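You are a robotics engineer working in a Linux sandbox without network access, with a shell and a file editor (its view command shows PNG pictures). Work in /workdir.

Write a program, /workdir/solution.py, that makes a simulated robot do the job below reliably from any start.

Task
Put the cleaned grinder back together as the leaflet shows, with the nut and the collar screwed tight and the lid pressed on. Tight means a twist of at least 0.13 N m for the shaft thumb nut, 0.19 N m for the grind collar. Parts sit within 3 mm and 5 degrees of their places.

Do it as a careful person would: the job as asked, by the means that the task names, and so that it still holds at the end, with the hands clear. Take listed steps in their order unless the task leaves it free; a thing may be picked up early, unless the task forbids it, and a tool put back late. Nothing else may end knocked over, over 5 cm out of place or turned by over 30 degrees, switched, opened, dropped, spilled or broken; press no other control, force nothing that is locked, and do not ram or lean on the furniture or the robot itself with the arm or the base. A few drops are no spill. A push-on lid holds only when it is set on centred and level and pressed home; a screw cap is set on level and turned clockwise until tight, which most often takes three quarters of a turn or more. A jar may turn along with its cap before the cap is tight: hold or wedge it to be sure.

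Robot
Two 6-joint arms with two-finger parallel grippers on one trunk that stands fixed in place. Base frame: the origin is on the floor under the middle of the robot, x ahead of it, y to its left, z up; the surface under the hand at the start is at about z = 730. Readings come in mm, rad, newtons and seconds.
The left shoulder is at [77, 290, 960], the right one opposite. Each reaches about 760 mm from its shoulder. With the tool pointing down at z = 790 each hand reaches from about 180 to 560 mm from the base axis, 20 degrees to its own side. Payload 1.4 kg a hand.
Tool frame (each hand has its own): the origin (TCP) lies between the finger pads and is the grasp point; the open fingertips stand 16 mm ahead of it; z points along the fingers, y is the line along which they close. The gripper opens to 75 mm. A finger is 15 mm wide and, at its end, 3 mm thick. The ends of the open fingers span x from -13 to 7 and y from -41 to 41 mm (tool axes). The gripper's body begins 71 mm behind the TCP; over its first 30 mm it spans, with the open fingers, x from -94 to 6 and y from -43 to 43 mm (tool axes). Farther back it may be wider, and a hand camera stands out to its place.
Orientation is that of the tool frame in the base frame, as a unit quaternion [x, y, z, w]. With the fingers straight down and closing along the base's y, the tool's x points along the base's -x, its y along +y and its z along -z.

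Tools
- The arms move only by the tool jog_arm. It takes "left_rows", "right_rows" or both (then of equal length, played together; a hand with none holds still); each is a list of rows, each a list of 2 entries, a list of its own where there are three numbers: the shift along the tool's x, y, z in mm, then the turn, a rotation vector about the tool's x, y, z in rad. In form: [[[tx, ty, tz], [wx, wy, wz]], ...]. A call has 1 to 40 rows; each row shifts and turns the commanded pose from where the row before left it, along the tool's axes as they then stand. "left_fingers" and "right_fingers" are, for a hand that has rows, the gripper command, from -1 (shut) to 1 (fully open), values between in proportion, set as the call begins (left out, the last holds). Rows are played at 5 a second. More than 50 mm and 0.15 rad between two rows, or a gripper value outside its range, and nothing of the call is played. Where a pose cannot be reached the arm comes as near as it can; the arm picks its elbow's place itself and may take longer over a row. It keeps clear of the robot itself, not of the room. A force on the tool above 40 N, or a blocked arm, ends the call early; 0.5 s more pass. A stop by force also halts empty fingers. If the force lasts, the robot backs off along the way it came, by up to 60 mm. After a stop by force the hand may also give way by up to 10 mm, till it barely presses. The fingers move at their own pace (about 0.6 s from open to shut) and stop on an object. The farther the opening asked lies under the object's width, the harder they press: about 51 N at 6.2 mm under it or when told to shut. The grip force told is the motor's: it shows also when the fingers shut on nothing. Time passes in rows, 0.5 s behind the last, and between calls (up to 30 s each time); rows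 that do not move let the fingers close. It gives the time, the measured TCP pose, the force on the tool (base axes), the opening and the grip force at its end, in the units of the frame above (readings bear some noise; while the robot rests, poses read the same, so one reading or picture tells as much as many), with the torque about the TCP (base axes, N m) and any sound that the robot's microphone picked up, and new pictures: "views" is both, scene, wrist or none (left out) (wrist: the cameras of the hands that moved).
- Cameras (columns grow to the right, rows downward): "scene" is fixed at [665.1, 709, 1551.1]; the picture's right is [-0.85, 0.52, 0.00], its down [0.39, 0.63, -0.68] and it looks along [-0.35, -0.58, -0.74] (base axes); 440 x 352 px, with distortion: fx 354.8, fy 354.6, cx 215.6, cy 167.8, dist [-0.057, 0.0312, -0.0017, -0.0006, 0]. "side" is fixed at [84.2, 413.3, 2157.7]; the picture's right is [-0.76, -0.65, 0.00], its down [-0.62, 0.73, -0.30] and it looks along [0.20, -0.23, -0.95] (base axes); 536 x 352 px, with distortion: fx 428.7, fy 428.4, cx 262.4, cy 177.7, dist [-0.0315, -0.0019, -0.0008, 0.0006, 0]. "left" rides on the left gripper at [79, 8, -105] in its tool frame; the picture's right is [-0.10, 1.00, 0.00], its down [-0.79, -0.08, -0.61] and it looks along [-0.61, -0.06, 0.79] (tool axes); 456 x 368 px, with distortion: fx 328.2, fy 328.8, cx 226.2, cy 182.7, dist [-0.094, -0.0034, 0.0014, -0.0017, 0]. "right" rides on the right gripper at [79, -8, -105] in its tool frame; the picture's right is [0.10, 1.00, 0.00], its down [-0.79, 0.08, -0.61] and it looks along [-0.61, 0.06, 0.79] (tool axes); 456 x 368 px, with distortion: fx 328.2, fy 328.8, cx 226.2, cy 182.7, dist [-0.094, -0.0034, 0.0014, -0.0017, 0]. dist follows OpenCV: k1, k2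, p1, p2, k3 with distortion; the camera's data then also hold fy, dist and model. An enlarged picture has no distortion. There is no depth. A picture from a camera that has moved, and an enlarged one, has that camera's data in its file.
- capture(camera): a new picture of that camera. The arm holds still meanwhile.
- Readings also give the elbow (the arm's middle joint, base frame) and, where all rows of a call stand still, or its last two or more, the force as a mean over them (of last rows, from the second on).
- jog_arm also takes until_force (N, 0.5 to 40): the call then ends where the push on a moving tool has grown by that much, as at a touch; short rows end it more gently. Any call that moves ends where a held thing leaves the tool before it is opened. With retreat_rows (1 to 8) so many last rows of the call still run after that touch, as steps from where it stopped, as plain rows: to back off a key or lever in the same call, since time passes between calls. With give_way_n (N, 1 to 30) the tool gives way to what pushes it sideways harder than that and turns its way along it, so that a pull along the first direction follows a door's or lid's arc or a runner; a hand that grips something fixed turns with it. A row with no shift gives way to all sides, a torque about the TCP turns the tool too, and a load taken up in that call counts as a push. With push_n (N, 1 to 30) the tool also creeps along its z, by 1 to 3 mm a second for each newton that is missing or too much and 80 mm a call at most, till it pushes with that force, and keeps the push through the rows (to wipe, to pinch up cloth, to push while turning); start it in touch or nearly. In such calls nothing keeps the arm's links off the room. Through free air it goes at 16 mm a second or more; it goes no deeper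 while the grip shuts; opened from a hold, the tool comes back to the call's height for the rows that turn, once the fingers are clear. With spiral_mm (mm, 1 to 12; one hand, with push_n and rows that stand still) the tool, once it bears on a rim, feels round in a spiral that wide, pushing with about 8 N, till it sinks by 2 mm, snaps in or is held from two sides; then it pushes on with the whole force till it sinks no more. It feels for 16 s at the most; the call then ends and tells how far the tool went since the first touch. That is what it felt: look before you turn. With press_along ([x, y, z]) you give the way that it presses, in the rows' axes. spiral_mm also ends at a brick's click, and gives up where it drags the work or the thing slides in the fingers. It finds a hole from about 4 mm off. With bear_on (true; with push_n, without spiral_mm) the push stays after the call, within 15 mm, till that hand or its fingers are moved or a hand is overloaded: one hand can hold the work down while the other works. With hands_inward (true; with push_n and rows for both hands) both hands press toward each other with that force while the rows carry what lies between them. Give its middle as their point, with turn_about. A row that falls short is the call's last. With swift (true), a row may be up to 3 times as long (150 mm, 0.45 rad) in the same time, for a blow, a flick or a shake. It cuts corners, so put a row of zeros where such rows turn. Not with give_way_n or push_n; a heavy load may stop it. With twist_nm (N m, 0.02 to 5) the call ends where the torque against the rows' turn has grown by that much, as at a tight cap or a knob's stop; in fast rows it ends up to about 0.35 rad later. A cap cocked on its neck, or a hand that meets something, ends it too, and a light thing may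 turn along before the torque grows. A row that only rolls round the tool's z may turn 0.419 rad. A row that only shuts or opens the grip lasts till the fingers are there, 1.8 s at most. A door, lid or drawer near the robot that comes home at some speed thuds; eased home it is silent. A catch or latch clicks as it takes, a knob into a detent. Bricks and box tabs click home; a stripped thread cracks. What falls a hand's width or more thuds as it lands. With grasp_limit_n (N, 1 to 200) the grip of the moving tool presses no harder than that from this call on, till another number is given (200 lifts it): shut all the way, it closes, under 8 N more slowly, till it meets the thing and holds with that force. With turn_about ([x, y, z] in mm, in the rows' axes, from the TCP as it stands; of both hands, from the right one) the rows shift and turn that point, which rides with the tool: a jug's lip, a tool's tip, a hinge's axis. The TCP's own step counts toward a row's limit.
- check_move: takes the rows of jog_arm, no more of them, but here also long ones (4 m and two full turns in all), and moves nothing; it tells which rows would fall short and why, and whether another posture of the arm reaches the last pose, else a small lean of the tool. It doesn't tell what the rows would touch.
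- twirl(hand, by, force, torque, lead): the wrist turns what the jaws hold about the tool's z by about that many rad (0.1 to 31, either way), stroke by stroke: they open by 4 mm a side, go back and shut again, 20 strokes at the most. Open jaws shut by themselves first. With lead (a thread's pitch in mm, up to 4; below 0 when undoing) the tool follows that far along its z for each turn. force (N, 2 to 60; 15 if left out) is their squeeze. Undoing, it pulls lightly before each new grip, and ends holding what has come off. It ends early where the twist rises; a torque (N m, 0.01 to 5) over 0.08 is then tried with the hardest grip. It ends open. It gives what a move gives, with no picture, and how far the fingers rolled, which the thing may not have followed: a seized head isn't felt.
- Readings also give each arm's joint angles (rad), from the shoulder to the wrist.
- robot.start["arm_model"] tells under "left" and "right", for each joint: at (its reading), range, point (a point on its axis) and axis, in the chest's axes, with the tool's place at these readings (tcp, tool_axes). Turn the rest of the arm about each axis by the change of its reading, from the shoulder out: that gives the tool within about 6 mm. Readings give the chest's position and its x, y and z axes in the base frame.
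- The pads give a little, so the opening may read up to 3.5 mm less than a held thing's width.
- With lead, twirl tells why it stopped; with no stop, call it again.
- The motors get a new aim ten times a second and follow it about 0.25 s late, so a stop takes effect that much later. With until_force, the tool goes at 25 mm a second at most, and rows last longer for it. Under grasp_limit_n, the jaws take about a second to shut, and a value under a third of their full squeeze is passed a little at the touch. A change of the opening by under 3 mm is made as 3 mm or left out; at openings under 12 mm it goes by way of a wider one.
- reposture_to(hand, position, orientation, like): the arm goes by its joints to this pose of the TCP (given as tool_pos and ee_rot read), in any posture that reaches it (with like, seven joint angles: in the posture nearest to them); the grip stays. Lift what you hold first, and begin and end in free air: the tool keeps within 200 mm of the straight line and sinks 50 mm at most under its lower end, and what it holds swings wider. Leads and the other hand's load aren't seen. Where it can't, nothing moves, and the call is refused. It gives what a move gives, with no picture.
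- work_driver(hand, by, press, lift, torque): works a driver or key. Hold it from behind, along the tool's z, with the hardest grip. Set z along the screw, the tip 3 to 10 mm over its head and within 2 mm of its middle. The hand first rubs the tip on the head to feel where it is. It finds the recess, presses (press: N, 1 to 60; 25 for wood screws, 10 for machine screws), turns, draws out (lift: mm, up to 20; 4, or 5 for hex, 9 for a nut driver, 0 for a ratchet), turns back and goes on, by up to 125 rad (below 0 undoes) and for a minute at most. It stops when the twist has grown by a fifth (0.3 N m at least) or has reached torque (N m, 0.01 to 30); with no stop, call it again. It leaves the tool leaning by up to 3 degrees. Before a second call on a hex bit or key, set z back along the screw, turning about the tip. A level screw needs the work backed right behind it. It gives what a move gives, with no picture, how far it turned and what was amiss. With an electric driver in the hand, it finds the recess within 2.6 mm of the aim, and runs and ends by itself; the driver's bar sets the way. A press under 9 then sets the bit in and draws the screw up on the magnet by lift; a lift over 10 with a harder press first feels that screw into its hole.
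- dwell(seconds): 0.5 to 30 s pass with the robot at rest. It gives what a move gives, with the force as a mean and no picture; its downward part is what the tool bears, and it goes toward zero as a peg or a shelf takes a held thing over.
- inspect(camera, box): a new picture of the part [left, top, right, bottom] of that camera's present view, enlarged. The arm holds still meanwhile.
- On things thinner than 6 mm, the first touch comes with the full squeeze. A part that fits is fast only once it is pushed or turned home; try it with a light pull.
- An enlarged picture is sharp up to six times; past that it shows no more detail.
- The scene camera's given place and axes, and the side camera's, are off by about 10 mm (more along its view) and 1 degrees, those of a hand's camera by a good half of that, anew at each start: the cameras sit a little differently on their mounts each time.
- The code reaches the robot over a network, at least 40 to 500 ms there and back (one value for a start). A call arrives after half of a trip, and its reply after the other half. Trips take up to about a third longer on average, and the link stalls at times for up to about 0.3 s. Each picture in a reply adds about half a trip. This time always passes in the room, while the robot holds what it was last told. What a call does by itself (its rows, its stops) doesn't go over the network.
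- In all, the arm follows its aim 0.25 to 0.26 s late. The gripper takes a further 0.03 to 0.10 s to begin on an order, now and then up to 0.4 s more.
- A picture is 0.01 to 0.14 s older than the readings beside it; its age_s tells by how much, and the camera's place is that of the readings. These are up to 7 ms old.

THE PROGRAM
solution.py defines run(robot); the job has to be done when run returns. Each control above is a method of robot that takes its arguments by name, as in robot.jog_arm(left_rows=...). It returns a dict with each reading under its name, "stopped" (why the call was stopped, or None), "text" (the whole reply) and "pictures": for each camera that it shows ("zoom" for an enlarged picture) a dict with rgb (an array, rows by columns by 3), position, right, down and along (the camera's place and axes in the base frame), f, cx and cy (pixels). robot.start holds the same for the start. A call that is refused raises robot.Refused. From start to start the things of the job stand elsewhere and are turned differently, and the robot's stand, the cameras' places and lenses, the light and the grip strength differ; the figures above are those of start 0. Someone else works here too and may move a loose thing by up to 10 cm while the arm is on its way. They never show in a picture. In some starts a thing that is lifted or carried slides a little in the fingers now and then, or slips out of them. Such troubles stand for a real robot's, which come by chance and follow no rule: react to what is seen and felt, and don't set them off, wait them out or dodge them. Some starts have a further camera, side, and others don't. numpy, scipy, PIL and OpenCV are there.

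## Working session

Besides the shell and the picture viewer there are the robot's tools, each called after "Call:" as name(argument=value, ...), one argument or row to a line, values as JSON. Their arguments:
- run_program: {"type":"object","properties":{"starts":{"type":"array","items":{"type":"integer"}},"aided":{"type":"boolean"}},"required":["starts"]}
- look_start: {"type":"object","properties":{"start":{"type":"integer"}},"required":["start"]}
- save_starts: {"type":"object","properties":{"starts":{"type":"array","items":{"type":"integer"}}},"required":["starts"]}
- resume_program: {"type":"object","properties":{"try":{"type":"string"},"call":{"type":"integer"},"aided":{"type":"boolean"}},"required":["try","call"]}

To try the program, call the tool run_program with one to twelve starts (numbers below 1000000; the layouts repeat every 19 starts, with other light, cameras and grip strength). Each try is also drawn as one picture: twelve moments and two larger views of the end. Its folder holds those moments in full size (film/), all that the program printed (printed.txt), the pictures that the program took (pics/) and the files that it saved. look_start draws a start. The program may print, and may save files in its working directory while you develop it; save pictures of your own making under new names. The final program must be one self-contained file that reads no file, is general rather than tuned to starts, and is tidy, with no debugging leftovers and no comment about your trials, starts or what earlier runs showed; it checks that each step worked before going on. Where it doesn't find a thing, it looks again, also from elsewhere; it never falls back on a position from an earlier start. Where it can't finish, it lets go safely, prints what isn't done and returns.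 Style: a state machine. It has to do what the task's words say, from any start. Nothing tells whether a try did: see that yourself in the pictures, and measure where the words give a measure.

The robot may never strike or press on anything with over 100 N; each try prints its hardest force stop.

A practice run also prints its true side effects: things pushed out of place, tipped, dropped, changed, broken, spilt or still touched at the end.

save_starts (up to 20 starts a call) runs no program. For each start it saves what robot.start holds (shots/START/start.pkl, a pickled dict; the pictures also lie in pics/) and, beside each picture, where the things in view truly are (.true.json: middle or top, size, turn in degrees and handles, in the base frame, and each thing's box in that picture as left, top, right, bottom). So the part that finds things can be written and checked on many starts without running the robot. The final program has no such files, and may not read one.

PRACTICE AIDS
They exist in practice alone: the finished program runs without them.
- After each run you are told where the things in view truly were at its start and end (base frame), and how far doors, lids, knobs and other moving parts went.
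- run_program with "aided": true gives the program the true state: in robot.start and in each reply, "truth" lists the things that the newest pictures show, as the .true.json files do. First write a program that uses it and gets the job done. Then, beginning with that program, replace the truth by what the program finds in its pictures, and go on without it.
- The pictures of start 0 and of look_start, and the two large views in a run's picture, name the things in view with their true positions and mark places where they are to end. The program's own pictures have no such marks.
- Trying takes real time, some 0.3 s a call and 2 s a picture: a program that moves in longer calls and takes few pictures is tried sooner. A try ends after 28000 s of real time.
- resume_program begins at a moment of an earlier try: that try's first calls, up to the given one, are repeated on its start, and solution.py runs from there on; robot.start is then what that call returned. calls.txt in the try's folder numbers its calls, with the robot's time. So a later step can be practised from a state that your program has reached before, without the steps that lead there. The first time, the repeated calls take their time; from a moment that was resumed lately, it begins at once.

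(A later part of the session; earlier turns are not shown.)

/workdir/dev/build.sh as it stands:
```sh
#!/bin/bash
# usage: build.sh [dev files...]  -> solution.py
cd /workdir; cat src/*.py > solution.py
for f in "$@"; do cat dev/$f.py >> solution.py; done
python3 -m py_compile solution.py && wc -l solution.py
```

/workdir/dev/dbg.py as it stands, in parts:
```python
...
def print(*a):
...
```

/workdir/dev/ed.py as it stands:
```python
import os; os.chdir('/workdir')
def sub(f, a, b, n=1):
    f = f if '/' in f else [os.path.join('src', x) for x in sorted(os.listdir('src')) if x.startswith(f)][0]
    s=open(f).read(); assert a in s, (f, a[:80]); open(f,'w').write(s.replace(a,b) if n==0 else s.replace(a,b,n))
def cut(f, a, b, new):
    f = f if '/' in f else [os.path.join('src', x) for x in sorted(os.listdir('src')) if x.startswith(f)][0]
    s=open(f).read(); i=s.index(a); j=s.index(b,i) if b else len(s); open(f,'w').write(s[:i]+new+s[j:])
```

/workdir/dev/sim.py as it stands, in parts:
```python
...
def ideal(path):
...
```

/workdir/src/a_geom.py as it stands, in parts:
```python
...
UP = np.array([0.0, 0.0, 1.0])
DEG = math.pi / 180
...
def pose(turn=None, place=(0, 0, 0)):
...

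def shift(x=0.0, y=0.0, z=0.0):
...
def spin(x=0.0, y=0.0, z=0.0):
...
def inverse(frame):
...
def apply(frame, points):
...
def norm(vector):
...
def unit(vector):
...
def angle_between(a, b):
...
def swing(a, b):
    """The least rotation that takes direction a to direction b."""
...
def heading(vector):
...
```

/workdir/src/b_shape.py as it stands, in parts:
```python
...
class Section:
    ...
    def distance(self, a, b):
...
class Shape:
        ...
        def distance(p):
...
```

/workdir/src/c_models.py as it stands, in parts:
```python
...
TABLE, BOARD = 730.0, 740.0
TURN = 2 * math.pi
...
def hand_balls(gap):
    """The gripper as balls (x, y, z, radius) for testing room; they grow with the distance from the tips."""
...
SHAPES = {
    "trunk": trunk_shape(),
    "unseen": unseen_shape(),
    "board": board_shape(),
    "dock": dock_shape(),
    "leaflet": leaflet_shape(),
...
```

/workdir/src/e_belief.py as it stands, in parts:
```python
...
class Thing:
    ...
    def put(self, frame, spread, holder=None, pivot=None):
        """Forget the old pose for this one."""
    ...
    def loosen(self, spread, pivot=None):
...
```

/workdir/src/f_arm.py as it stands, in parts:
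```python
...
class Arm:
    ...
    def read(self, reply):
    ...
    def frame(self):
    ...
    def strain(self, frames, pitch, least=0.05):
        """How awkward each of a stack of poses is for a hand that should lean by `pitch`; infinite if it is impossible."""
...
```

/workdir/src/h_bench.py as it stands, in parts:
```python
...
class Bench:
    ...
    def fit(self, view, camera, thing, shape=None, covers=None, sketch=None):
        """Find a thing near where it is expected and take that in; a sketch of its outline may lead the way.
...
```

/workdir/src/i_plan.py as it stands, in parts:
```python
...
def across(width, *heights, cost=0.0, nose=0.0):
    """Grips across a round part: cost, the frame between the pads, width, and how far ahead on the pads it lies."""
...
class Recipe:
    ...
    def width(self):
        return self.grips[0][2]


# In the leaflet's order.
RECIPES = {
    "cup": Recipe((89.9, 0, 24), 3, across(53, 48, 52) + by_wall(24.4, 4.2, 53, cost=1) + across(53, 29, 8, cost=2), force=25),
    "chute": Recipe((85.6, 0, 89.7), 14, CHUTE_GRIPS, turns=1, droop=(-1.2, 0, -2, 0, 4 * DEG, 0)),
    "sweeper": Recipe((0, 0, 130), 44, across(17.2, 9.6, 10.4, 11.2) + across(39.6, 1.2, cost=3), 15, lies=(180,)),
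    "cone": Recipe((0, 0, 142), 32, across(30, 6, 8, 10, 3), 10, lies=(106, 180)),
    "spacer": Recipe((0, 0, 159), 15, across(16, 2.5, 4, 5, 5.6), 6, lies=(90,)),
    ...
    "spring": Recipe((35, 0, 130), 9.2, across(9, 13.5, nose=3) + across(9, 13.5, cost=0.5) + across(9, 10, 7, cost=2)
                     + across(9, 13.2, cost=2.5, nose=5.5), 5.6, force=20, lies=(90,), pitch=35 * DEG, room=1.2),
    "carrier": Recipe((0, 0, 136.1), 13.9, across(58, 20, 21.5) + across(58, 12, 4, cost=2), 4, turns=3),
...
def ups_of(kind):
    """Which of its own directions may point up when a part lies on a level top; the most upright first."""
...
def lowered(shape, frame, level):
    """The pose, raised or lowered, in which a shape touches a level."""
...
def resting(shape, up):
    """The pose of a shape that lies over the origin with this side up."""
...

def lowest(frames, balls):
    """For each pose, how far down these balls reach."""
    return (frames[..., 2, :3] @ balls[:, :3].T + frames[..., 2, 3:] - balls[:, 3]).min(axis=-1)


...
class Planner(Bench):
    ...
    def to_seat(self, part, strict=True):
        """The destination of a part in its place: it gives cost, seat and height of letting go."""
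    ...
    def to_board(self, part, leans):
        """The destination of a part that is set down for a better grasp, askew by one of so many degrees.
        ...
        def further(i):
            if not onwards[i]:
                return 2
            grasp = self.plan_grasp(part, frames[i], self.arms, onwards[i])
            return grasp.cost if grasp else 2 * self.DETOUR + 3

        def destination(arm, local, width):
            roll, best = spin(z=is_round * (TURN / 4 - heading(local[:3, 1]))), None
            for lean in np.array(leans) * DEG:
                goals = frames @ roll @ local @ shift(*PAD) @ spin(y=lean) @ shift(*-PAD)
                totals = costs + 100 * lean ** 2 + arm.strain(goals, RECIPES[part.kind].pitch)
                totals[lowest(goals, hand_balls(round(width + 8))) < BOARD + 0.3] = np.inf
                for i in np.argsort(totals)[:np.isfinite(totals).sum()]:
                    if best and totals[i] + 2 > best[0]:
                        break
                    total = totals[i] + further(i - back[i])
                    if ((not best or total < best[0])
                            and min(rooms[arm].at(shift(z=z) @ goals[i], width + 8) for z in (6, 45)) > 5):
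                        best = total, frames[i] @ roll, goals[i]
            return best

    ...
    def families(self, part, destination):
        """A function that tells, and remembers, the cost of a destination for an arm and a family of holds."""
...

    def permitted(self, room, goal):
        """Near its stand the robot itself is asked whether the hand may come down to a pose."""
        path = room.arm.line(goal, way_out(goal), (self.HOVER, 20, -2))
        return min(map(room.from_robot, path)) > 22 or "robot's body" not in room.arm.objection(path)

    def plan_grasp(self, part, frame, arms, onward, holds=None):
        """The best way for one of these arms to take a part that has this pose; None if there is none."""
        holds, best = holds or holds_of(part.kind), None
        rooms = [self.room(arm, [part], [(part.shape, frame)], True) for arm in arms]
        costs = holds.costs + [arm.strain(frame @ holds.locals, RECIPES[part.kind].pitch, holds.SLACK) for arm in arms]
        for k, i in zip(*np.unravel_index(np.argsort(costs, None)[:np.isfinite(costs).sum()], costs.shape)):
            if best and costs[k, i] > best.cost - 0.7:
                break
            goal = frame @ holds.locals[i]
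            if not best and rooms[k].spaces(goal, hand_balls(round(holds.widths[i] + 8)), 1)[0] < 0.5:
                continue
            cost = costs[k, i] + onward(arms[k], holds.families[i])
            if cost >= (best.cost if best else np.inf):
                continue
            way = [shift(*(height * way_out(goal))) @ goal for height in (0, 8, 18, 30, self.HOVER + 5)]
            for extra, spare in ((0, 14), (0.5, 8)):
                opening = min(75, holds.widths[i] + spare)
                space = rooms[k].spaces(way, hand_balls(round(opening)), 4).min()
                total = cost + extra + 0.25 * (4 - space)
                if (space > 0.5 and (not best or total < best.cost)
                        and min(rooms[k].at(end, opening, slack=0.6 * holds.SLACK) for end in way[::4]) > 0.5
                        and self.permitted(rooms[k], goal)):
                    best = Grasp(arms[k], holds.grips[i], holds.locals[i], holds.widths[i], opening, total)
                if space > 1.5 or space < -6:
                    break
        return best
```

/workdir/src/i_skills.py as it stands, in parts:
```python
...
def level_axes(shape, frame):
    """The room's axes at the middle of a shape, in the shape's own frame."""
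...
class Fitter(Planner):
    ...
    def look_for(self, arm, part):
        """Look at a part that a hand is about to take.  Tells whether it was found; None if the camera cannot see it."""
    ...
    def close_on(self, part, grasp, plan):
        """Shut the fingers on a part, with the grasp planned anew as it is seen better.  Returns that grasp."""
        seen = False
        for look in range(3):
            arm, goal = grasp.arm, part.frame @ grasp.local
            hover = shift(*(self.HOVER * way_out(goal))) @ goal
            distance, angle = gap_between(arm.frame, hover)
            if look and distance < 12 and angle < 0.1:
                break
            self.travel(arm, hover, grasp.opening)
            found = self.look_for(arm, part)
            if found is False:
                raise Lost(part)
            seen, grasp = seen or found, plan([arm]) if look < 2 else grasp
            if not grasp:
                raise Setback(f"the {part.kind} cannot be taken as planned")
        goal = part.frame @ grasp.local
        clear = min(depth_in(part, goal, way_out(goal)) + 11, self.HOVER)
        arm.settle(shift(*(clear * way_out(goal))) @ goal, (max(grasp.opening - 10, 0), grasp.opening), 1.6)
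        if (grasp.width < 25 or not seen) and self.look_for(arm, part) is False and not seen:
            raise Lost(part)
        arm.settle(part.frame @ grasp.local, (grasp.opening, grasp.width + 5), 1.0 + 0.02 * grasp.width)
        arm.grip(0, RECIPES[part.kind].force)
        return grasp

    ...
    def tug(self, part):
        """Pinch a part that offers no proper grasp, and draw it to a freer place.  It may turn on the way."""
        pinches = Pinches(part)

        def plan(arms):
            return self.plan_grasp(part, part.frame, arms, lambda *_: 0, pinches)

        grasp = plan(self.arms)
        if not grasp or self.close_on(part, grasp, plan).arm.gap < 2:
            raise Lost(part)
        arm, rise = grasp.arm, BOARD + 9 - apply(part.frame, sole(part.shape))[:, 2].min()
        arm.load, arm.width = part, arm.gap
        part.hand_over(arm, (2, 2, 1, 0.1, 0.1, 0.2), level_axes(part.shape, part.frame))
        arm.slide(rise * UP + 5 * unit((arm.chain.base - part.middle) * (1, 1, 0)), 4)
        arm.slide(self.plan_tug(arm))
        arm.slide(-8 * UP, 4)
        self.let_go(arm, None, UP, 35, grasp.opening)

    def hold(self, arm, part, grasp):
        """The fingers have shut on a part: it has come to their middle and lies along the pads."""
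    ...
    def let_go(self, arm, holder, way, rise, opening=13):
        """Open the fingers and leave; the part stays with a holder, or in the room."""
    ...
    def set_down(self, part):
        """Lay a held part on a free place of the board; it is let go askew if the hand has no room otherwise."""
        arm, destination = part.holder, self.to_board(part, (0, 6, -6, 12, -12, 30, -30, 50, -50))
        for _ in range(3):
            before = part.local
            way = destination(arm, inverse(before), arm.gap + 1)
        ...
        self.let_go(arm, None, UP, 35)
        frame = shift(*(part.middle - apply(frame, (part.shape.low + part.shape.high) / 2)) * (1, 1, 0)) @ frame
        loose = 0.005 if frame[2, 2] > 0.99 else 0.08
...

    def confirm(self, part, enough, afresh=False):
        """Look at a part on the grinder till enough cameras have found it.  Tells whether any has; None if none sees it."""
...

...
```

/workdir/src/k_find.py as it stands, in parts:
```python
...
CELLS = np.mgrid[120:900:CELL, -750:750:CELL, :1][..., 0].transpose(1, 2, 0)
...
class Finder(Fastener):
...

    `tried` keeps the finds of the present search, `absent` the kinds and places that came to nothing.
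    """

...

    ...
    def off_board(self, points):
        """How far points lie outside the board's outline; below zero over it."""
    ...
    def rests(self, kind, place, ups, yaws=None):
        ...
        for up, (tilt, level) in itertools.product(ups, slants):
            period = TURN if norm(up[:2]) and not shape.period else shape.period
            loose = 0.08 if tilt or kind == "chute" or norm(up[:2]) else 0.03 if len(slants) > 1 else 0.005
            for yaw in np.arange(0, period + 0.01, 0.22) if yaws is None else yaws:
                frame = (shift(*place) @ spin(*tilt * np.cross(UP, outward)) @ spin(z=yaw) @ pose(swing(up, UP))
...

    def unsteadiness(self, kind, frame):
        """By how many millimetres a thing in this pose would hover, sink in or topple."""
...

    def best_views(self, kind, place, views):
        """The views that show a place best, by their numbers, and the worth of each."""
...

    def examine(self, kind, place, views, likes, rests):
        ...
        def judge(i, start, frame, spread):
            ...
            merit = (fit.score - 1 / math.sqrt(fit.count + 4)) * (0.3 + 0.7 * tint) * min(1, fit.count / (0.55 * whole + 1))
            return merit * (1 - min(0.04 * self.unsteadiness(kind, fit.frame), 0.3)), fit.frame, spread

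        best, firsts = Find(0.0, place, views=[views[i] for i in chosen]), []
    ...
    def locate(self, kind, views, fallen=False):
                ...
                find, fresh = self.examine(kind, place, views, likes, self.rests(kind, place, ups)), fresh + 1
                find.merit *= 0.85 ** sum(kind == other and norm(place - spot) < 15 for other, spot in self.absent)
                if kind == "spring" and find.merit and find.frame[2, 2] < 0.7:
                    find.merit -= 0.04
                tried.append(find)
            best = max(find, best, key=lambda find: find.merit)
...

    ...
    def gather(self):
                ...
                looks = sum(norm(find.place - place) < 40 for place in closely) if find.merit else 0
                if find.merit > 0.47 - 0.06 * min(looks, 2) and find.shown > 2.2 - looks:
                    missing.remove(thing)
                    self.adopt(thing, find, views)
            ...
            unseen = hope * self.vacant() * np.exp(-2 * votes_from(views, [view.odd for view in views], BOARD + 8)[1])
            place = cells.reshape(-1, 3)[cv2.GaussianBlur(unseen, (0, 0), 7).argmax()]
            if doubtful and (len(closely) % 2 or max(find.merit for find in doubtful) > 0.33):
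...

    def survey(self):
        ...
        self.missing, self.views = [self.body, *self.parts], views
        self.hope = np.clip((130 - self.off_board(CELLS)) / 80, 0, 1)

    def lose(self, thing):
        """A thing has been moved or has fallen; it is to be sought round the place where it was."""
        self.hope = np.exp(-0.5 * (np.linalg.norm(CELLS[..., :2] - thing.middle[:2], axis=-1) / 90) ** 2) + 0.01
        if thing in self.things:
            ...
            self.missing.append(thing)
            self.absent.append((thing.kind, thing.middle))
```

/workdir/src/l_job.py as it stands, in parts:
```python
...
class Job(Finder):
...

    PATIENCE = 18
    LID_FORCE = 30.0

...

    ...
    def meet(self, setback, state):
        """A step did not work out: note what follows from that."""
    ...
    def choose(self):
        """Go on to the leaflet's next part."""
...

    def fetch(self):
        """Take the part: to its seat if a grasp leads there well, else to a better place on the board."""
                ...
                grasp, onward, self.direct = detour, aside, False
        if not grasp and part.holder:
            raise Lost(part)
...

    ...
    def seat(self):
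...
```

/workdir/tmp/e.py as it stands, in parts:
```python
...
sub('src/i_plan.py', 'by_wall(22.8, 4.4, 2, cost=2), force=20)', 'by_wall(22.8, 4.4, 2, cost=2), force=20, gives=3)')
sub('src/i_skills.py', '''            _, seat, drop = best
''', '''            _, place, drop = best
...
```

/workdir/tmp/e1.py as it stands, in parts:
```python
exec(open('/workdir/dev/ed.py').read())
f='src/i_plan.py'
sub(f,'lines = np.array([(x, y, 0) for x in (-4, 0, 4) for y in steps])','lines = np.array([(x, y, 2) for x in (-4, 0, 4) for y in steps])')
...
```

```bash
cd /workdir && cat > tmp/e2.py <<'EOF'
exec(open('/workdir/dev/ed.py').read())
P,K='src/i_plan.py','src/i_skills.py'
sub(P,'''        return self.grips[0][2]
''','''        return self.grips[0][2]

    @property
    def plain(self):
        """Whether it is a plain tube: the same either way up, and level when it lies on its side."""
        return self.lies == (90,)
''')
sub(P,'''def lowest(frames, balls):''','''def settled(kind, frame):
    """The pose in which a part that is let go in this one comes to lie on the board."""
    shape, turn = SHAPES[kind], spin(z=(kind != "chute") * heading(frame[2, :3]))
    up = max(apply(turn, ups_of(kind)) @ frame[:3, :3].T, key=lambda up: up[2])
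    middle = apply(frame, (shape.low + shape.high) / 2)
    return lowered(shape, pose(swing(unit(up), UP), middle) @ shift(*-middle) @ frame, BOARD)


def leeway_of(kind, frame):
    """The spreads, in the room's axes, of a part that lies in about this pose."""
    level = frame[2, 2] > 0.998 or kind != "body" and RECIPES[kind].plain and abs(frame[2, 2]) < 0.06
    loose = 0.005 if level and kind != "chute" else 0.08
    return 4, 4, 0.3 + 20 * loose, loose, loose, 0.15


def lowest(frames, balls):''')
sub(P,'''                totals = costs + 100 * lean ** 2 + arm.strain(goals, RECIPES[part.kind].pitch)
                totals[lowest(goals, hand_balls(round(width + 8))) < BOARD + 0.3] = np.inf
''','''                drops = np.maximum(BOARD + 0.3 - lowest(goals, hand_balls(round(width + 8))), 0)
                goals[:, 2, 3] += drops
                totals = costs + 100 * lean ** 2 + np.where(drops < 4, 3 * drops, np.inf) + arm.strain(goals, RECIPES[part.kind].pitch)
''')
sub(P,'grasp = self.plan_grasp(part, frames[i], self.arms, onwards[i])','grasp = self.plan_grasp(part, frames[i], self.arms, onwards[i], ask=False)')
sub(P,'def permitted(self, room, goal):','def permitted(self, room, goal, ask):')
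sub(P,'''> 22 or "robot's body" not in''','''> 22 or ask and "robot's body" not in''')
sub(P,'"""Near its stand the robot itself is asked whether the hand may come down to a pose."""','"""Whether the hand may come down to a pose.  Near its stand that takes asking the robot itself."""')
sub(P,'def plan_grasp(self, part, frame, arms, onward, holds=None):','def plan_grasp(self, part, frame, arms, onward, holds=None, ask=True):')
sub(P,'self.permitted(rooms[k], goal)','self.permitted(rooms[k], goal, ask)')
sub(K,'''            found = self.look_for(arm, part)
            if found is False:
''','''            found = self.look_for(arm, part)
            if found is False and not part.holder:
                part.loosen(1.4 * np.array(leeway_of(part.kind, part.frame)), level_axes(part.shape, part.frame))
                found = self.look_for(arm, part)
            if found is False:
''')
sub(K,'''        self.let_go(arm, None, UP, 35, grasp.opening)
''','''        self.let_go(arm, None, UP, 35, grasp.opening)
        self.lay(part, settled(part.kind, part.frame))
''')
cut(K,'''        frame = shift(*(part.middle - apply(frame, (part.shape.low''','    def confirm','''        self.lay(part, shift(*(part.middle - apply(frame, (part.shape.low + part.shape.high) / 2)) * (1, 1, 0)) @ frame)

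    def lay(self, part, frame):
        """A part should now lie on the board in about this pose."""
        part.put(frame, leeway_of(part.kind, frame), None, level_axes(part.shape, frame))

''')
cut('l_','    def fetch(self):','        if not grasp and part.holder:','''    def plan_fetch(self, part, frame):
        """How to take a part that has this pose: to its seat if a grasp leads there well, else to a better place on the board.

        Gives the cost, the grasp, what follows from it, and whether that is the seat.
        """
        onward = self.families(part, self.to_seat(part))
        grasp = self.plan_grasp(part, frame, self.arms, onward)
        cost = grasp.cost if grasp else np.inf
        if cost > 6:
            aside = self.families(part, self.to_board(part, (0,) if part.kind == "chute" else (0, 11, -11)))
            detour = self.plan_grasp(part, frame, self.arms, aside)
            if detour and detour.cost + 1.5 < cost:
                return detour.cost + 1.5, detour, aside, False
        return cost, grasp, onward, True

    def fetch(self):
        """Take the part; either end of a plain tube that lies on its side may become its top."""
        part, shape = self.part, self.part.shape
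        cost, grasp, onward, self.direct = self.plan_fetch(part, part.frame)
        if RECIPES[part.kind].plain and not part.holder and part.frame[2, 2] < 0.7:
            flipped = part.frame @ shift(z=shape.low[2] + shape.high[2]) @ spin(x=math.pi)
            other = self.plan_fetch(part, flipped)
            if other[0] < cost:
                cost, grasp, onward, self.direct = other
                self.lay(part, flipped)
''')
sub('l_','PATIENCE = 18','PATIENCE = 30')
sub('k_','''            loose = 0.08 if tilt or kind == "chute" or norm(up[:2]) else 0.03 if len(slants) > 1 else 0.005
''','''            rough = tilt or kind == "chute" or norm(up[:2]) > 0.1 and not RECIPES[kind].plain
            loose = 0.08 if rough else 0.03 if len(slants) > 1 else 0.005
''')
sub('k_','''            return merit * (1 - min(0.04 * self.unsteadiness(kind, fit.frame), 0.3)), fit.frame, spread
''','''            merit *= 1 - min(0.04 * self.unsteadiness(kind, fit.frame), 0.3)
            return merit * self.credit(kind, place, fit.frame[2, 2]), fit.frame, spread
''')
sub('k_','''    def best_views(self''','''    def credit(self, kind, place, upright):
        """How far a find is to be believed: less if the thing has fallen over, or was sought there, or like that, in vain."""
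        misses = [abs(upright - was) < 0.5 for other, spot, was in self.absent if kind == other and norm(place - spot) < 20]
        return 0.9 ** len(misses) * 0.94 ** sum(misses) * (0.92 if upright < 0.7 and kind != "chute" else 1)

    def best_views(self''')
sub('k_','''                find.merit *= 0.85 ** sum(kind == other and norm(place - spot) < 15 for other, spot in self.absent)
                if kind == "spring" and find.merit and find.frame[2, 2] < 0.7:
                    find.merit -= 0.04
''','')
sub('k_','self.absent.append((thing.kind, thing.middle))','self.absent.append((thing.kind, thing.middle, thing.frame[2, 2]))')
sub('k_','''                if find.merit > 0.47 - 0.06 * min(looks, 2) and find.shown > 2.2 - looks:
''','''                if (find.merit > 0.47 - 0.06 * min(looks, 2) and find.shown > 2.2 - looks
                        and (find.frame[2, 2] > 0.7 or max(len(find.views), looks) > 1)):
''')
sub('k_','cv2.GaussianBlur(unseen, (0, 0), 7)','cv2.GaussianBlur(unseen, (0, 0), 2.5 if len(closely) % 4 == 2 else 7)')
sub('k_','''        self.hope = np.clip((130 - self.off_board(CELLS)) / 80, 0, 1)
''','''        self.hope = self.round_board()

    def round_board(self):
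        """For each cell of the table's plan, how likely a thing lies there for all that is known."""
        return np.clip((130 - self.off_board(CELLS)) / 80, 0.05, 1)
''')
sub('k_','''/ 90) ** 2) + 0.01''','''/ 90) ** 2) + 0.1 * self.round_board()''')
sub('k_','`absent` the kinds and places that came to nothing.','`absent` the kinds, places and tilts that came to nothing.')
EOF
python tmp/e2.py && dev/build.sh && cat dev/load.py && grep -n "def heading" -A3 src/a_geom.py && grep -n "def swing" -A8 src/a_geom.py; sed -n '/    def fetch/,/def draw_out/p' src/l_job.py
```

```text
2990 solution.py
import glob,pickle,sys,time
for f in sorted(glob.glob('/workdir/src/*.py')): exec(compile(open(f).read(),f,'exec'))
np.set_printoptions(precision=2,suppress=True,linewidth=200)
def getlog(n): return pickle.load(open(sorted(glob.glob('/workdir/runs/%s*'%n))[0]+'/log.pkl','rb'))
88:def heading(vector):
89-    return math.atan2(vector[1], vector[0])
90-
91-
80:def swing(a, b):
81-    """The least rotation that takes direction a to direction b."""
82-    axis = np.cross(a, b)
83-    if norm(axis) < 1e-9:
84-        axis = np.cross(a, np.roll(a, 1) + (0.1, 0.2, 0.3))
85-    return rotation(unit(axis) * angle_between(a, b))
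86-
87-
88-def heading(vector):
    def fetch(self):
        """Take the part; either end of a plain tube that lies on its side may become its top."""
        part, shape = self.part, self.part.shape
        cost, grasp, onward, self.direct = self.plan_fetch(part, part.frame)
        if RECIPES[part.kind].plain and not part.holder and part.frame[2, 2] < 0.7:
            flipped = part.frame @ shift(z=shape.low[2] + shape.high[2]) @ spin(x=math.pi)
            other = self.plan_fetch(part, flipped)
            if other[0] < cost:
                cost, grasp, onward, self.direct = other
                self.lay(part, flipped)
        if not grasp and part.holder:
            raise Lost(part)
        if not grasp:
            return self.draw_out
        self.take(part, grasp, onward)
        self.misplaced = False
        return self.decide

    def draw_out(self):
```

```bash
cd /workdir && python - <<'EOF'
exec(open('/workdir/dev/ed.py').read())
sub('src/i_plan.py','''    level = frame[2, 2] > 0.998 or kind != "body" and RECIPES[kind].plain and abs(frame[2, 2]) < 0.06''','''    level = frame[2, 2] > 0.998 or RECIPES[kind].plain and abs(frame[2, 2]) < 0.06''')
sub('k_','period = TURN if norm(up[:2]) and not shape.period else shape.period','period = TURN if norm(up[:2]) > 0.1 and not shape.period else shape.period')
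EOF
cat > tmp/mc.py <<'EOF'
exec(open('/workdir/dev/sim.py').read())
import io,contextlib
kind,up,seed=sys.argv[1],float(sys.argv[2]),int(sys.argv[3]); rng=np.random.default_rng(seed)
cp={'cup':0,'chute':1,'sweeper':2,'cone':3,'spacer':4,'nut':5,'spring':7,'carrier':9,'ring':10,'collar':11,'guard':12,'hopper':13,'bellows':14,'lid':15}[kind]
runs=[r.split('/')[-2] for r in sorted(glob.glob('/workdir/runs/04[89]_start*/cp_%02d.pkl'%cp))]
for trial in range(int(sys.argv[4])):
    run=runs[rng.integers(len(runs))]; b=ideal(run+'/cp_%02d.pkl'%cp); b.absent=[]
    b.choose(); part=b.part
    for _ in range(200):
        p=b.body.frame[:3,3]*(1,1,0)+np.r_[rng.normal(0,110,2),0]
        free=min(t.shape.distance(apply(inverse(t.frame),np.array([p+745*UP,p+760*UP])),99).min() for t in b.things if t not in(part,b.board))
        if free>(part.shape.high-part.shape.low).max()/2+3 and b.off_board(p)<-(part.shape.high-part.shape.low).max()/2: break
    F=shift(*p+BOARD*UP)@spin(z=rng.uniform(0,TURN))@resting(part.shape,(math.sin(up*DEG),0,math.cos(up*DEG)))@spin(z=rng.uniform(0,TURN))
    b.lay(part,F); st=b.decide; seq=[]; t=time.process_time(); out=io.StringIO()
    with contextlib.redirect_stdout(out):
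        for i in range(40):
            name=st.__name__
            if name=='check': break
            try: st=st()
            except Exception as e:
                seq.append('EXC[%s]'%e)
                if isinstance(e,Lost): break
                st=b.meet(e,st)
            if name=='lay_aside': seq.append('L%.0f'%(angle_between(part.frame[:3,2],UP)/DEG))
            elif name not in('decide','recover'): seq.append(name[0].upper())
    print(run,p[:2].round(),'free %.0f'%free,'OK' if name=='check' else 'FAIL',' '.join(seq),'%.0fs'%(time.process_time()-t),re.findall(r'cost (\S+)',out.getvalue()) if 1 else '',flush=True)
EOF
sed -i '2a import re' tmp/mc.py; nproc; export OMP_NUM_THREADS=1 OPENBLAS_NUM_THREADS=1; for s in 1 2 3 4; do timeout 500 python tmp/mc.py spring 90 $s 8 > tmp/mc$s.txt 2>&1 & done; wait; cat tmp/mc[1-4].txt | cut -c1-220
```

```text
2
048_start8 [409. 102.] free 93 OK F L0 F S 82s ['9.2', '2.5']
049_start10 [579.  28.] free 13 FAIL F EXC[the spring is not where it was] 14s []
049_start33 [498. 190.] free 32 FAIL F D F D F D F D F D F D F D F D F D F D F D F D F D 66s ['1.9', '2.0', '1.9', '2.0', '2.0', '2.1', '1.9', '1.9', '2.0', '2.0', '1.9', '2.0', '1.9']
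049_start33 [481.  43.] free 79 FAIL F D F D F D F D F D F D F D F D F D F D F D F D F D 80s ['2.0', '1.9', '1.9', '1.9', '1.9', '1.9', '1.8', '1.9', '1.9', '1.9', '1.7', '1.7', '1.9']
048_start17 [343.  26.] free 62 OK F D F L0 F S 82s ['1.8', '9.7', '2.5']
049_start10 [496.  83.] free 40 FAIL F D F D F D F D F D F D F D F D F D F D F D F D F D 37s ['2.0', '2.0', '1.9', '2.0', '1.8', '1.9', '1.9', '2.0', '1.9', '2.1', '1.7', '2.0', '1.7']
049_start35 [472. 200.] free 30 OK F L0 F S 45s ['9.7', '2.2']
049_start33 [293.  29.] free 14 FAIL F EXC[no room to draw the spring away] D L90 F D F D F D F D F D F D F D F D F D F D F D 124s ['5.2', '2.2', '2.0', '2.4', '2.3', '2.0', '2.3', '2.3', '2.0', '2.1', '2.1', '2.3']
048_start1 [ 442. -170.] free 39 OK F D F D F D F D F D F D F D F D F L0 F S 61s ['2.0', '1.7', '1.8', '1.9', '1.9', '1.7', '2.2', '1.6', '9.9', '2.0']
049_start35 [550. -20.] free 42 FAIL F EXC[no room to draw the spring away] D L90 F D F D F D F D F D F D F D F D F D F D F D 52s ['2.9', '1.9', '2.2', '1.8', '1.9', '1.9', '1.9', '2.1', '2.1', '2.1', '2.0', '1.9']
049_start28 [442.  76.] free 51 FAIL F D F D F D F D F D F D F D F D F D F D F D F L0 F 137s ['1.8', '1.9', '1.6', '1.6', '1.7', '2.0', '2.0', '1.9', '2.0', '1.9', '1.7', '9.8', '2.3']
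049_start43 [517. -29.] free 14 FAIL F EXC[the spring is not where it was] 10s []
048_start17 [535. 107.] free 48 OK F L0 F S 56s ['9.0', '2.4']
```

```bash
cd /workdir && python - <<'EOF'
exec(open('/workdir/dev/ed.py').read())
sub('src/i_plan.py','''                     + across(9, 13.2, cost=2.5, nose=5.5), 5.6, force=20, lies=(90,), pitch=35 * DEG, room=1.2),''','''                     + across(9, 13.2, cost=2.5, nose=5.5) + [(2 + x / 2, shift(x, 0, 7), 9, 0) for x in (1, 2.7)],
                     5.6, force=20, lies=(90,), pitch=35 * DEG, room=1.2),''')
EOF
export OMP_NUM_THREADS=1 OPENBLAS_NUM_THREADS=1; for s in 1 2; do timeout 550 python tmp/mc.py spring 90 $s 10 > tmp/mc$s.txt 2>&1 & done; wait; cat tmp/mc[1-2].txt | cut -c1-220
```

```text
048_start8 [409. 102.] free 93 OK F L0 F S 71s ['9.2', '2.5']
049_start10 [579.  28.] free 13 FAIL F EXC[the spring is not where it was] 11s []
049_start33 [498. 190.] free 32 OK F L90 F L0 F S 173s ['28.6', '9.0', '2.2']
049_start22 [292. 302.] free 19 OK F D F L0 F S 141s ['3.2', '9.5', '2.5']
049_start28 [ 473. -242.] free 70 OK F L90 F L0 F S 137s ['27.9', '8.8', '2.3']
049_start33 [481.  43.] free 79 OK F L90 F L0 F S 172s ['28.9', '9.0', '2.2']
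048_start17 [343.  26.] free 62 OK F L90 F L0 F S 180s ['28.2', '8.9', '2.4']
049_start10 [496.  83.] free 40 OK F D F L90 F L0 F S 78s ['1.6', '28.7', '8.8', '2.1']
049_start35 [472. 200.] free 30 OK F L0 F S 57s ['9.7', '2.2']
048_start1 [ 614. -281.] free 11 OK F D F L0 F S 35s ['3.4', '9.6', '2.0']
```

```bash
cd /workdir && ls src dev bak && wc -l src/*.py && cat dev/build.sh && export OMP_NUM_THREADS=1 OPENBLAS_NUM_THREADS=1 && python dev/lint.py | head -30
```

```text
bak:
src_0520
src_0800
src_1000
src_1005
src_1130
src_1300
src_1600
src_1730
src_2040
src_2155

dev:
base0.py
build.sh
crop.py
dbg.py
e_asm.py
e_body.py
e_common.py
e_creep.py
e_find.py
e_fric.py
e_glide.py
e_job.py
e_nut.py
e_self.py
e_sink.py
e_survey.py
ed.py
kin0.py
lg.py
lint.py
load.py
m_body.py
m_body2.py
m_body3.py
m_body4.py
m_cal.py
m_cal2.py
m_cal3.py
m_cal4.py
m_chute.py
m_fing.py
m_fing2.py
m_fing3.py
m_fing4.py
m_k.py
m_one.py
m_parts.py
m_self.py
m_self2.py
m_sp.py
m_tri.py
meas.py
mont.py
o_board.py
o_cover.py
o_feas.py
o_find.py
o_spring.py
off.py
ol.py
pans.py
plotlay.py
sheet.py
short.py
showlog.py
sim.py
sv.py
t.py
truth.py
wrap0.py
x.py
x0.py
x_lidboard.py
x_lidbody.py
x_pull.py

src:
a_geom.py
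b_shape.py
c_models.py
d_vision.py
e_belief.py
f_arm.py
g_room.py
h_bench.py
i_plan.py
i_skills.py
j_fasten.py
k_find.py
l_job.py
   175 src/a_geom.py
   203 src/b_shape.py
   202 src/c_models.py
   245 src/d_vision.py
   130 src/e_belief.py
   301 src/f_arm.py
    91 src/g_room.py
   215 src/h_bench.py
   367 src/i_plan.py
   276 src/i_skills.py
   170 src/j_fasten.py
   401 src/k_find.py
   215 src/l_job.py
  2991 total
#!/bin/bash
# usage: build.sh [dev files...]  -> solution.py
cd /workdir; cat src/*.py > solution.py
for f in "$@"; do cat dev/$f.py >> solution.py; done
python3 -m py_compile solution.py && wc -l solution.py
unused local side in hand_shape
unused local z in hand_shape
unused local y in hand_balls
unused local centres in weights
unused local marks in paced
unused local place in free
unused local inward in raised
unused local stiffness in fit
unused local view in sight
unused local yaws in __init__
unused local pitches in __init__
unused local cost in __init__
unused local others in seats
unused local first in seats
unused local askew in stages
unused local stages in to_board
unused local around in best_views
stored never loaded set()
unknown attrs set()
longest line 144
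```

```bash
cd /workdir && cat src/l_job.py
```

```text
# ---------------------------------------------------------------- the state machine

class Job(Finder):
    """The state machine.  Each state is a method that does one step and returns the next state."""

    PATIENCE = 30
    LID_FORCE = 30.0

    def __init__(self, robot):
        super().__init__(robot)
        self.done, self.direct, self.misplaced, self.troubles = [], False, False, 0

    def run(self):
        state = self.decide
        while state:
            try:
                state = state()
            except Exception as setback:
                state = self.meet(setback, state)

    def meet(self, setback, state):
        """A step did not work out: note what follows from that."""
        print(f"Setback: {setback}.")
        self.troubles += 3 if state == self.search else 1
        if isinstance(setback, Lost):
            self.lose(setback.thing)
        if state == self.search and self.missing == [self.part]:
            self.recall(self.part)
        if state == self.seat and self.body not in self.missing:
            self.direct = False
        if state == self.fetch:
            self.misplaced = False
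        for arm in self.arms:
            if arm.errand is not None:
                arm.spoilt.append(arm.errand)
            arm.errand = None
        return self.recover if self.troubles <= self.PATIENCE else self.give_up

    def decide(self):
        """Choose the next state from how things stand."""
        if self.troubles > self.PATIENCE:
            return self.give_up
        if not self.parts:
            return self.look_over
        if self.missing:
            return self.search
        if not self.part:
            return self.choose
        if self.part.holder in self.arms:
            return self.seat if self.direct else self.lay_aside
        return self.check if self.part.holder is self.body and not self.misplaced else self.fetch

    def look_over(self):
        self.survey()
        return self.decide

    def search(self):
        self.gather()
        return self.decide

    def choose(self):
        """Go on to the leaflet's next part."""
        left = [part for part in self.parts if part not in self.done]
        if not left:
            return self.finish
        self.part, self.troubles = min(left, key=lambda part: list(RECIPES).index(part.kind)), 0
        for arm in self.arms:
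            arm.spoilt = []
        return self.decide

    def plan_fetch(self, part, frame):
        """How to take a part that has this pose: to its seat if a grasp leads there well, else to a better place on the board.

        Gives the cost, the grasp, what follows from it, and whether that is the seat.
        """
        onward = self.families(part, self.to_seat(part))
        grasp = self.plan_grasp(part, frame, self.arms, onward)
        cost = grasp.cost if grasp else np.inf
        if cost > 6:
            aside = self.families(part, self.to_board(part, (0,) if part.kind == "chute" else (0, 11, -11)))
            detour = self.plan_grasp(part, frame, self.arms, aside)
            if detour and detour.cost + 1.5 < cost:
                return detour.cost + 1.5, detour, aside, False
        return cost, grasp, onward, True

    def fetch(self):
        """Take the part; either end of a plain tube that lies on its side may become its top."""
        part, shape = self.part, self.part.shape
        cost, grasp, onward, self.direct = self.plan_fetch(part, part.frame)
        if RECIPES[part.kind].plain and not part.holder and part.frame[2, 2] < 0.7:
            flipped = part.frame @ shift(z=shape.low[2] + shape.high[2]) @ spin(x=math.pi)
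            other = self.plan_fetch(part, flipped)
            if other[0] < cost:
                cost, grasp, onward, self.direct = other
                self.lay(part, flipped)
        if not grasp and part.holder:
            raise Lost(part)
        if not grasp:
            return self.draw_out
        self.take(part, grasp, onward)
        self.misplaced = False
        return self.decide

    def draw_out(self):
        self.troubles, self.direct = self.troubles + 1, False
        self.tug(self.part)
        return self.decide

    def lay_aside(self):
        self.troubles += 1
        self.set_down(self.part)
        return self.decide

    def seat(self):
        part, arm, recipe = self.part, self.part.holder, RECIPES[self.part.kind]
        seat = self.insert(arm, part)
        height = self.offset(part, seat)[0][2] if recipe.rest else 0
        self.let_go(arm, self.body, self.body.frame[:3, 2], max(35, recipe.guide + 15))
        self.expect(part, seat @ shift(z=height))
        return self.decide

    def expect(self, part, local):
        """A part should now lie on the grinder in about this pose."""
        recipe = RECIPES[part.kind]
        spread = (1, 1, 1.3 if part.kind == "spring" else 3, 0.04, 0.04, 1 if recipe.turns == 24 else 0.05)
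        part.put(self.body.frame @ local @ twist(recipe.droop), spread, self.body)

    def check(self):
        """See whether the part sits in its place; a doubt gets a second opinion from other sides."""
        part = self.part
        found = self.confirm(part, 2)
        if found and self.misfit(part) > 1:
            part.loosen((1.5, 1.5, 3, 0.06, 0.06, 0.1), level_axes(part.shape, np.eye(4)))
            found = self.confirm(part, 2, True)
        if found is False:
            raise Lost(part)
        if self.misfit(part) > 1:
            self.misplaced = True
            raise Setback(f"the {part.kind} is not in its place")
        return self.tighten if part.kind in THREADS else self.press_lid if part.kind == "lid" else self.tick

    def tighten(self):
        self.screw(self.part)
        return self.verify

    def press_lid(self):
        self.press(self.part, self.LID_FORCE)
        return self.verify

    def verify(self):
        """A part that was screwed or pressed on has to be all the way down."""
        part = self.part
        part.loosen((0.5, 0.5, 1.5, 0.02, 0.02, 0.1), level_axes(part.shape, np.eye(4)))
        found, height = self.confirm(part, 2), self.offset(part, self.nearest_seat(part))[0][2]
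        if found is False or self.misfit(part) > 1 or part.kind in THREADS and height > 2.5:
            raise Setback(f"the {part.kind} is not all the way down")
        return self.tick

    def tick(self):
        print(f"The {self.part.kind} is in its place.")
        self.done.append(self.part)
        self.part = None
        return self.decide

    def recover(self):
        """See what the hands still hold, and bring them out into free air."""
        for arm in self.arms:
            arm.jog([arm.aim] * 3)
            if arm.dropped:
                self.note_fall(arm)
            if self.room(arm, alone=True).clearance(arm.q, arm.gap, arm.load_balls()) < 8:
                if not arm.load:
                    arm.grip(max(arm.gap + 6, 13))
                on_body = self.part and norm((self.body.frame[:3, 3] - arm.frame[:3, 3])[:2]) < 100
                self.leave(arm, self.body.frame[:3, 2] if on_body else way_out(arm.frame), 45)
        return self.decide

    def note_fall(self, arm):
        """A part has left the fingers: over its seat it may have fallen in."""
        part, arm.load = arm.load, None
        part.hand_over(None, [1] * 6)
        seat = self.nearest_seat(part)
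        if norm(self.offset(part, seat)[0][:2]) < 8:
            self.expect(part, seat @ shift(z=RECIPES[part.kind].rest))
        else:
            self.lose(part)

    def recall(self, part):
        """A part that went missing at the grinder and is nowhere on the table may lie on the grinder after all."""
        if norm((part.middle - self.body.frame[:3, 3])[:2]) < 110 and part.middle[2] > BOARD + 40:
            self.missing, self.unknown, self.misplaced = [], 0, False
            self.things.append(part)
            self.expect(part, self.nearest_seat(part) @ shift(z=RECIPES[part.kind].rest))

    def give_up(self):
        """Lay down what is held, get clear, and tell what is left."""
        for arm in self.arms:
                if arm.load:
                    self.set_down(arm.load)
        left = [part.kind for part in self.parts if part not in self.done] or ["everything"]
        print("Not done: " + ", ".join(sorted(left, key=[*RECIPES, "everything"].index)) + ".")
        return self.finish

    def finish(self):
        for arm in self.arms * 2:
                self.park(arm)
        return None


def run(robot):
    Job(robot).run()
```

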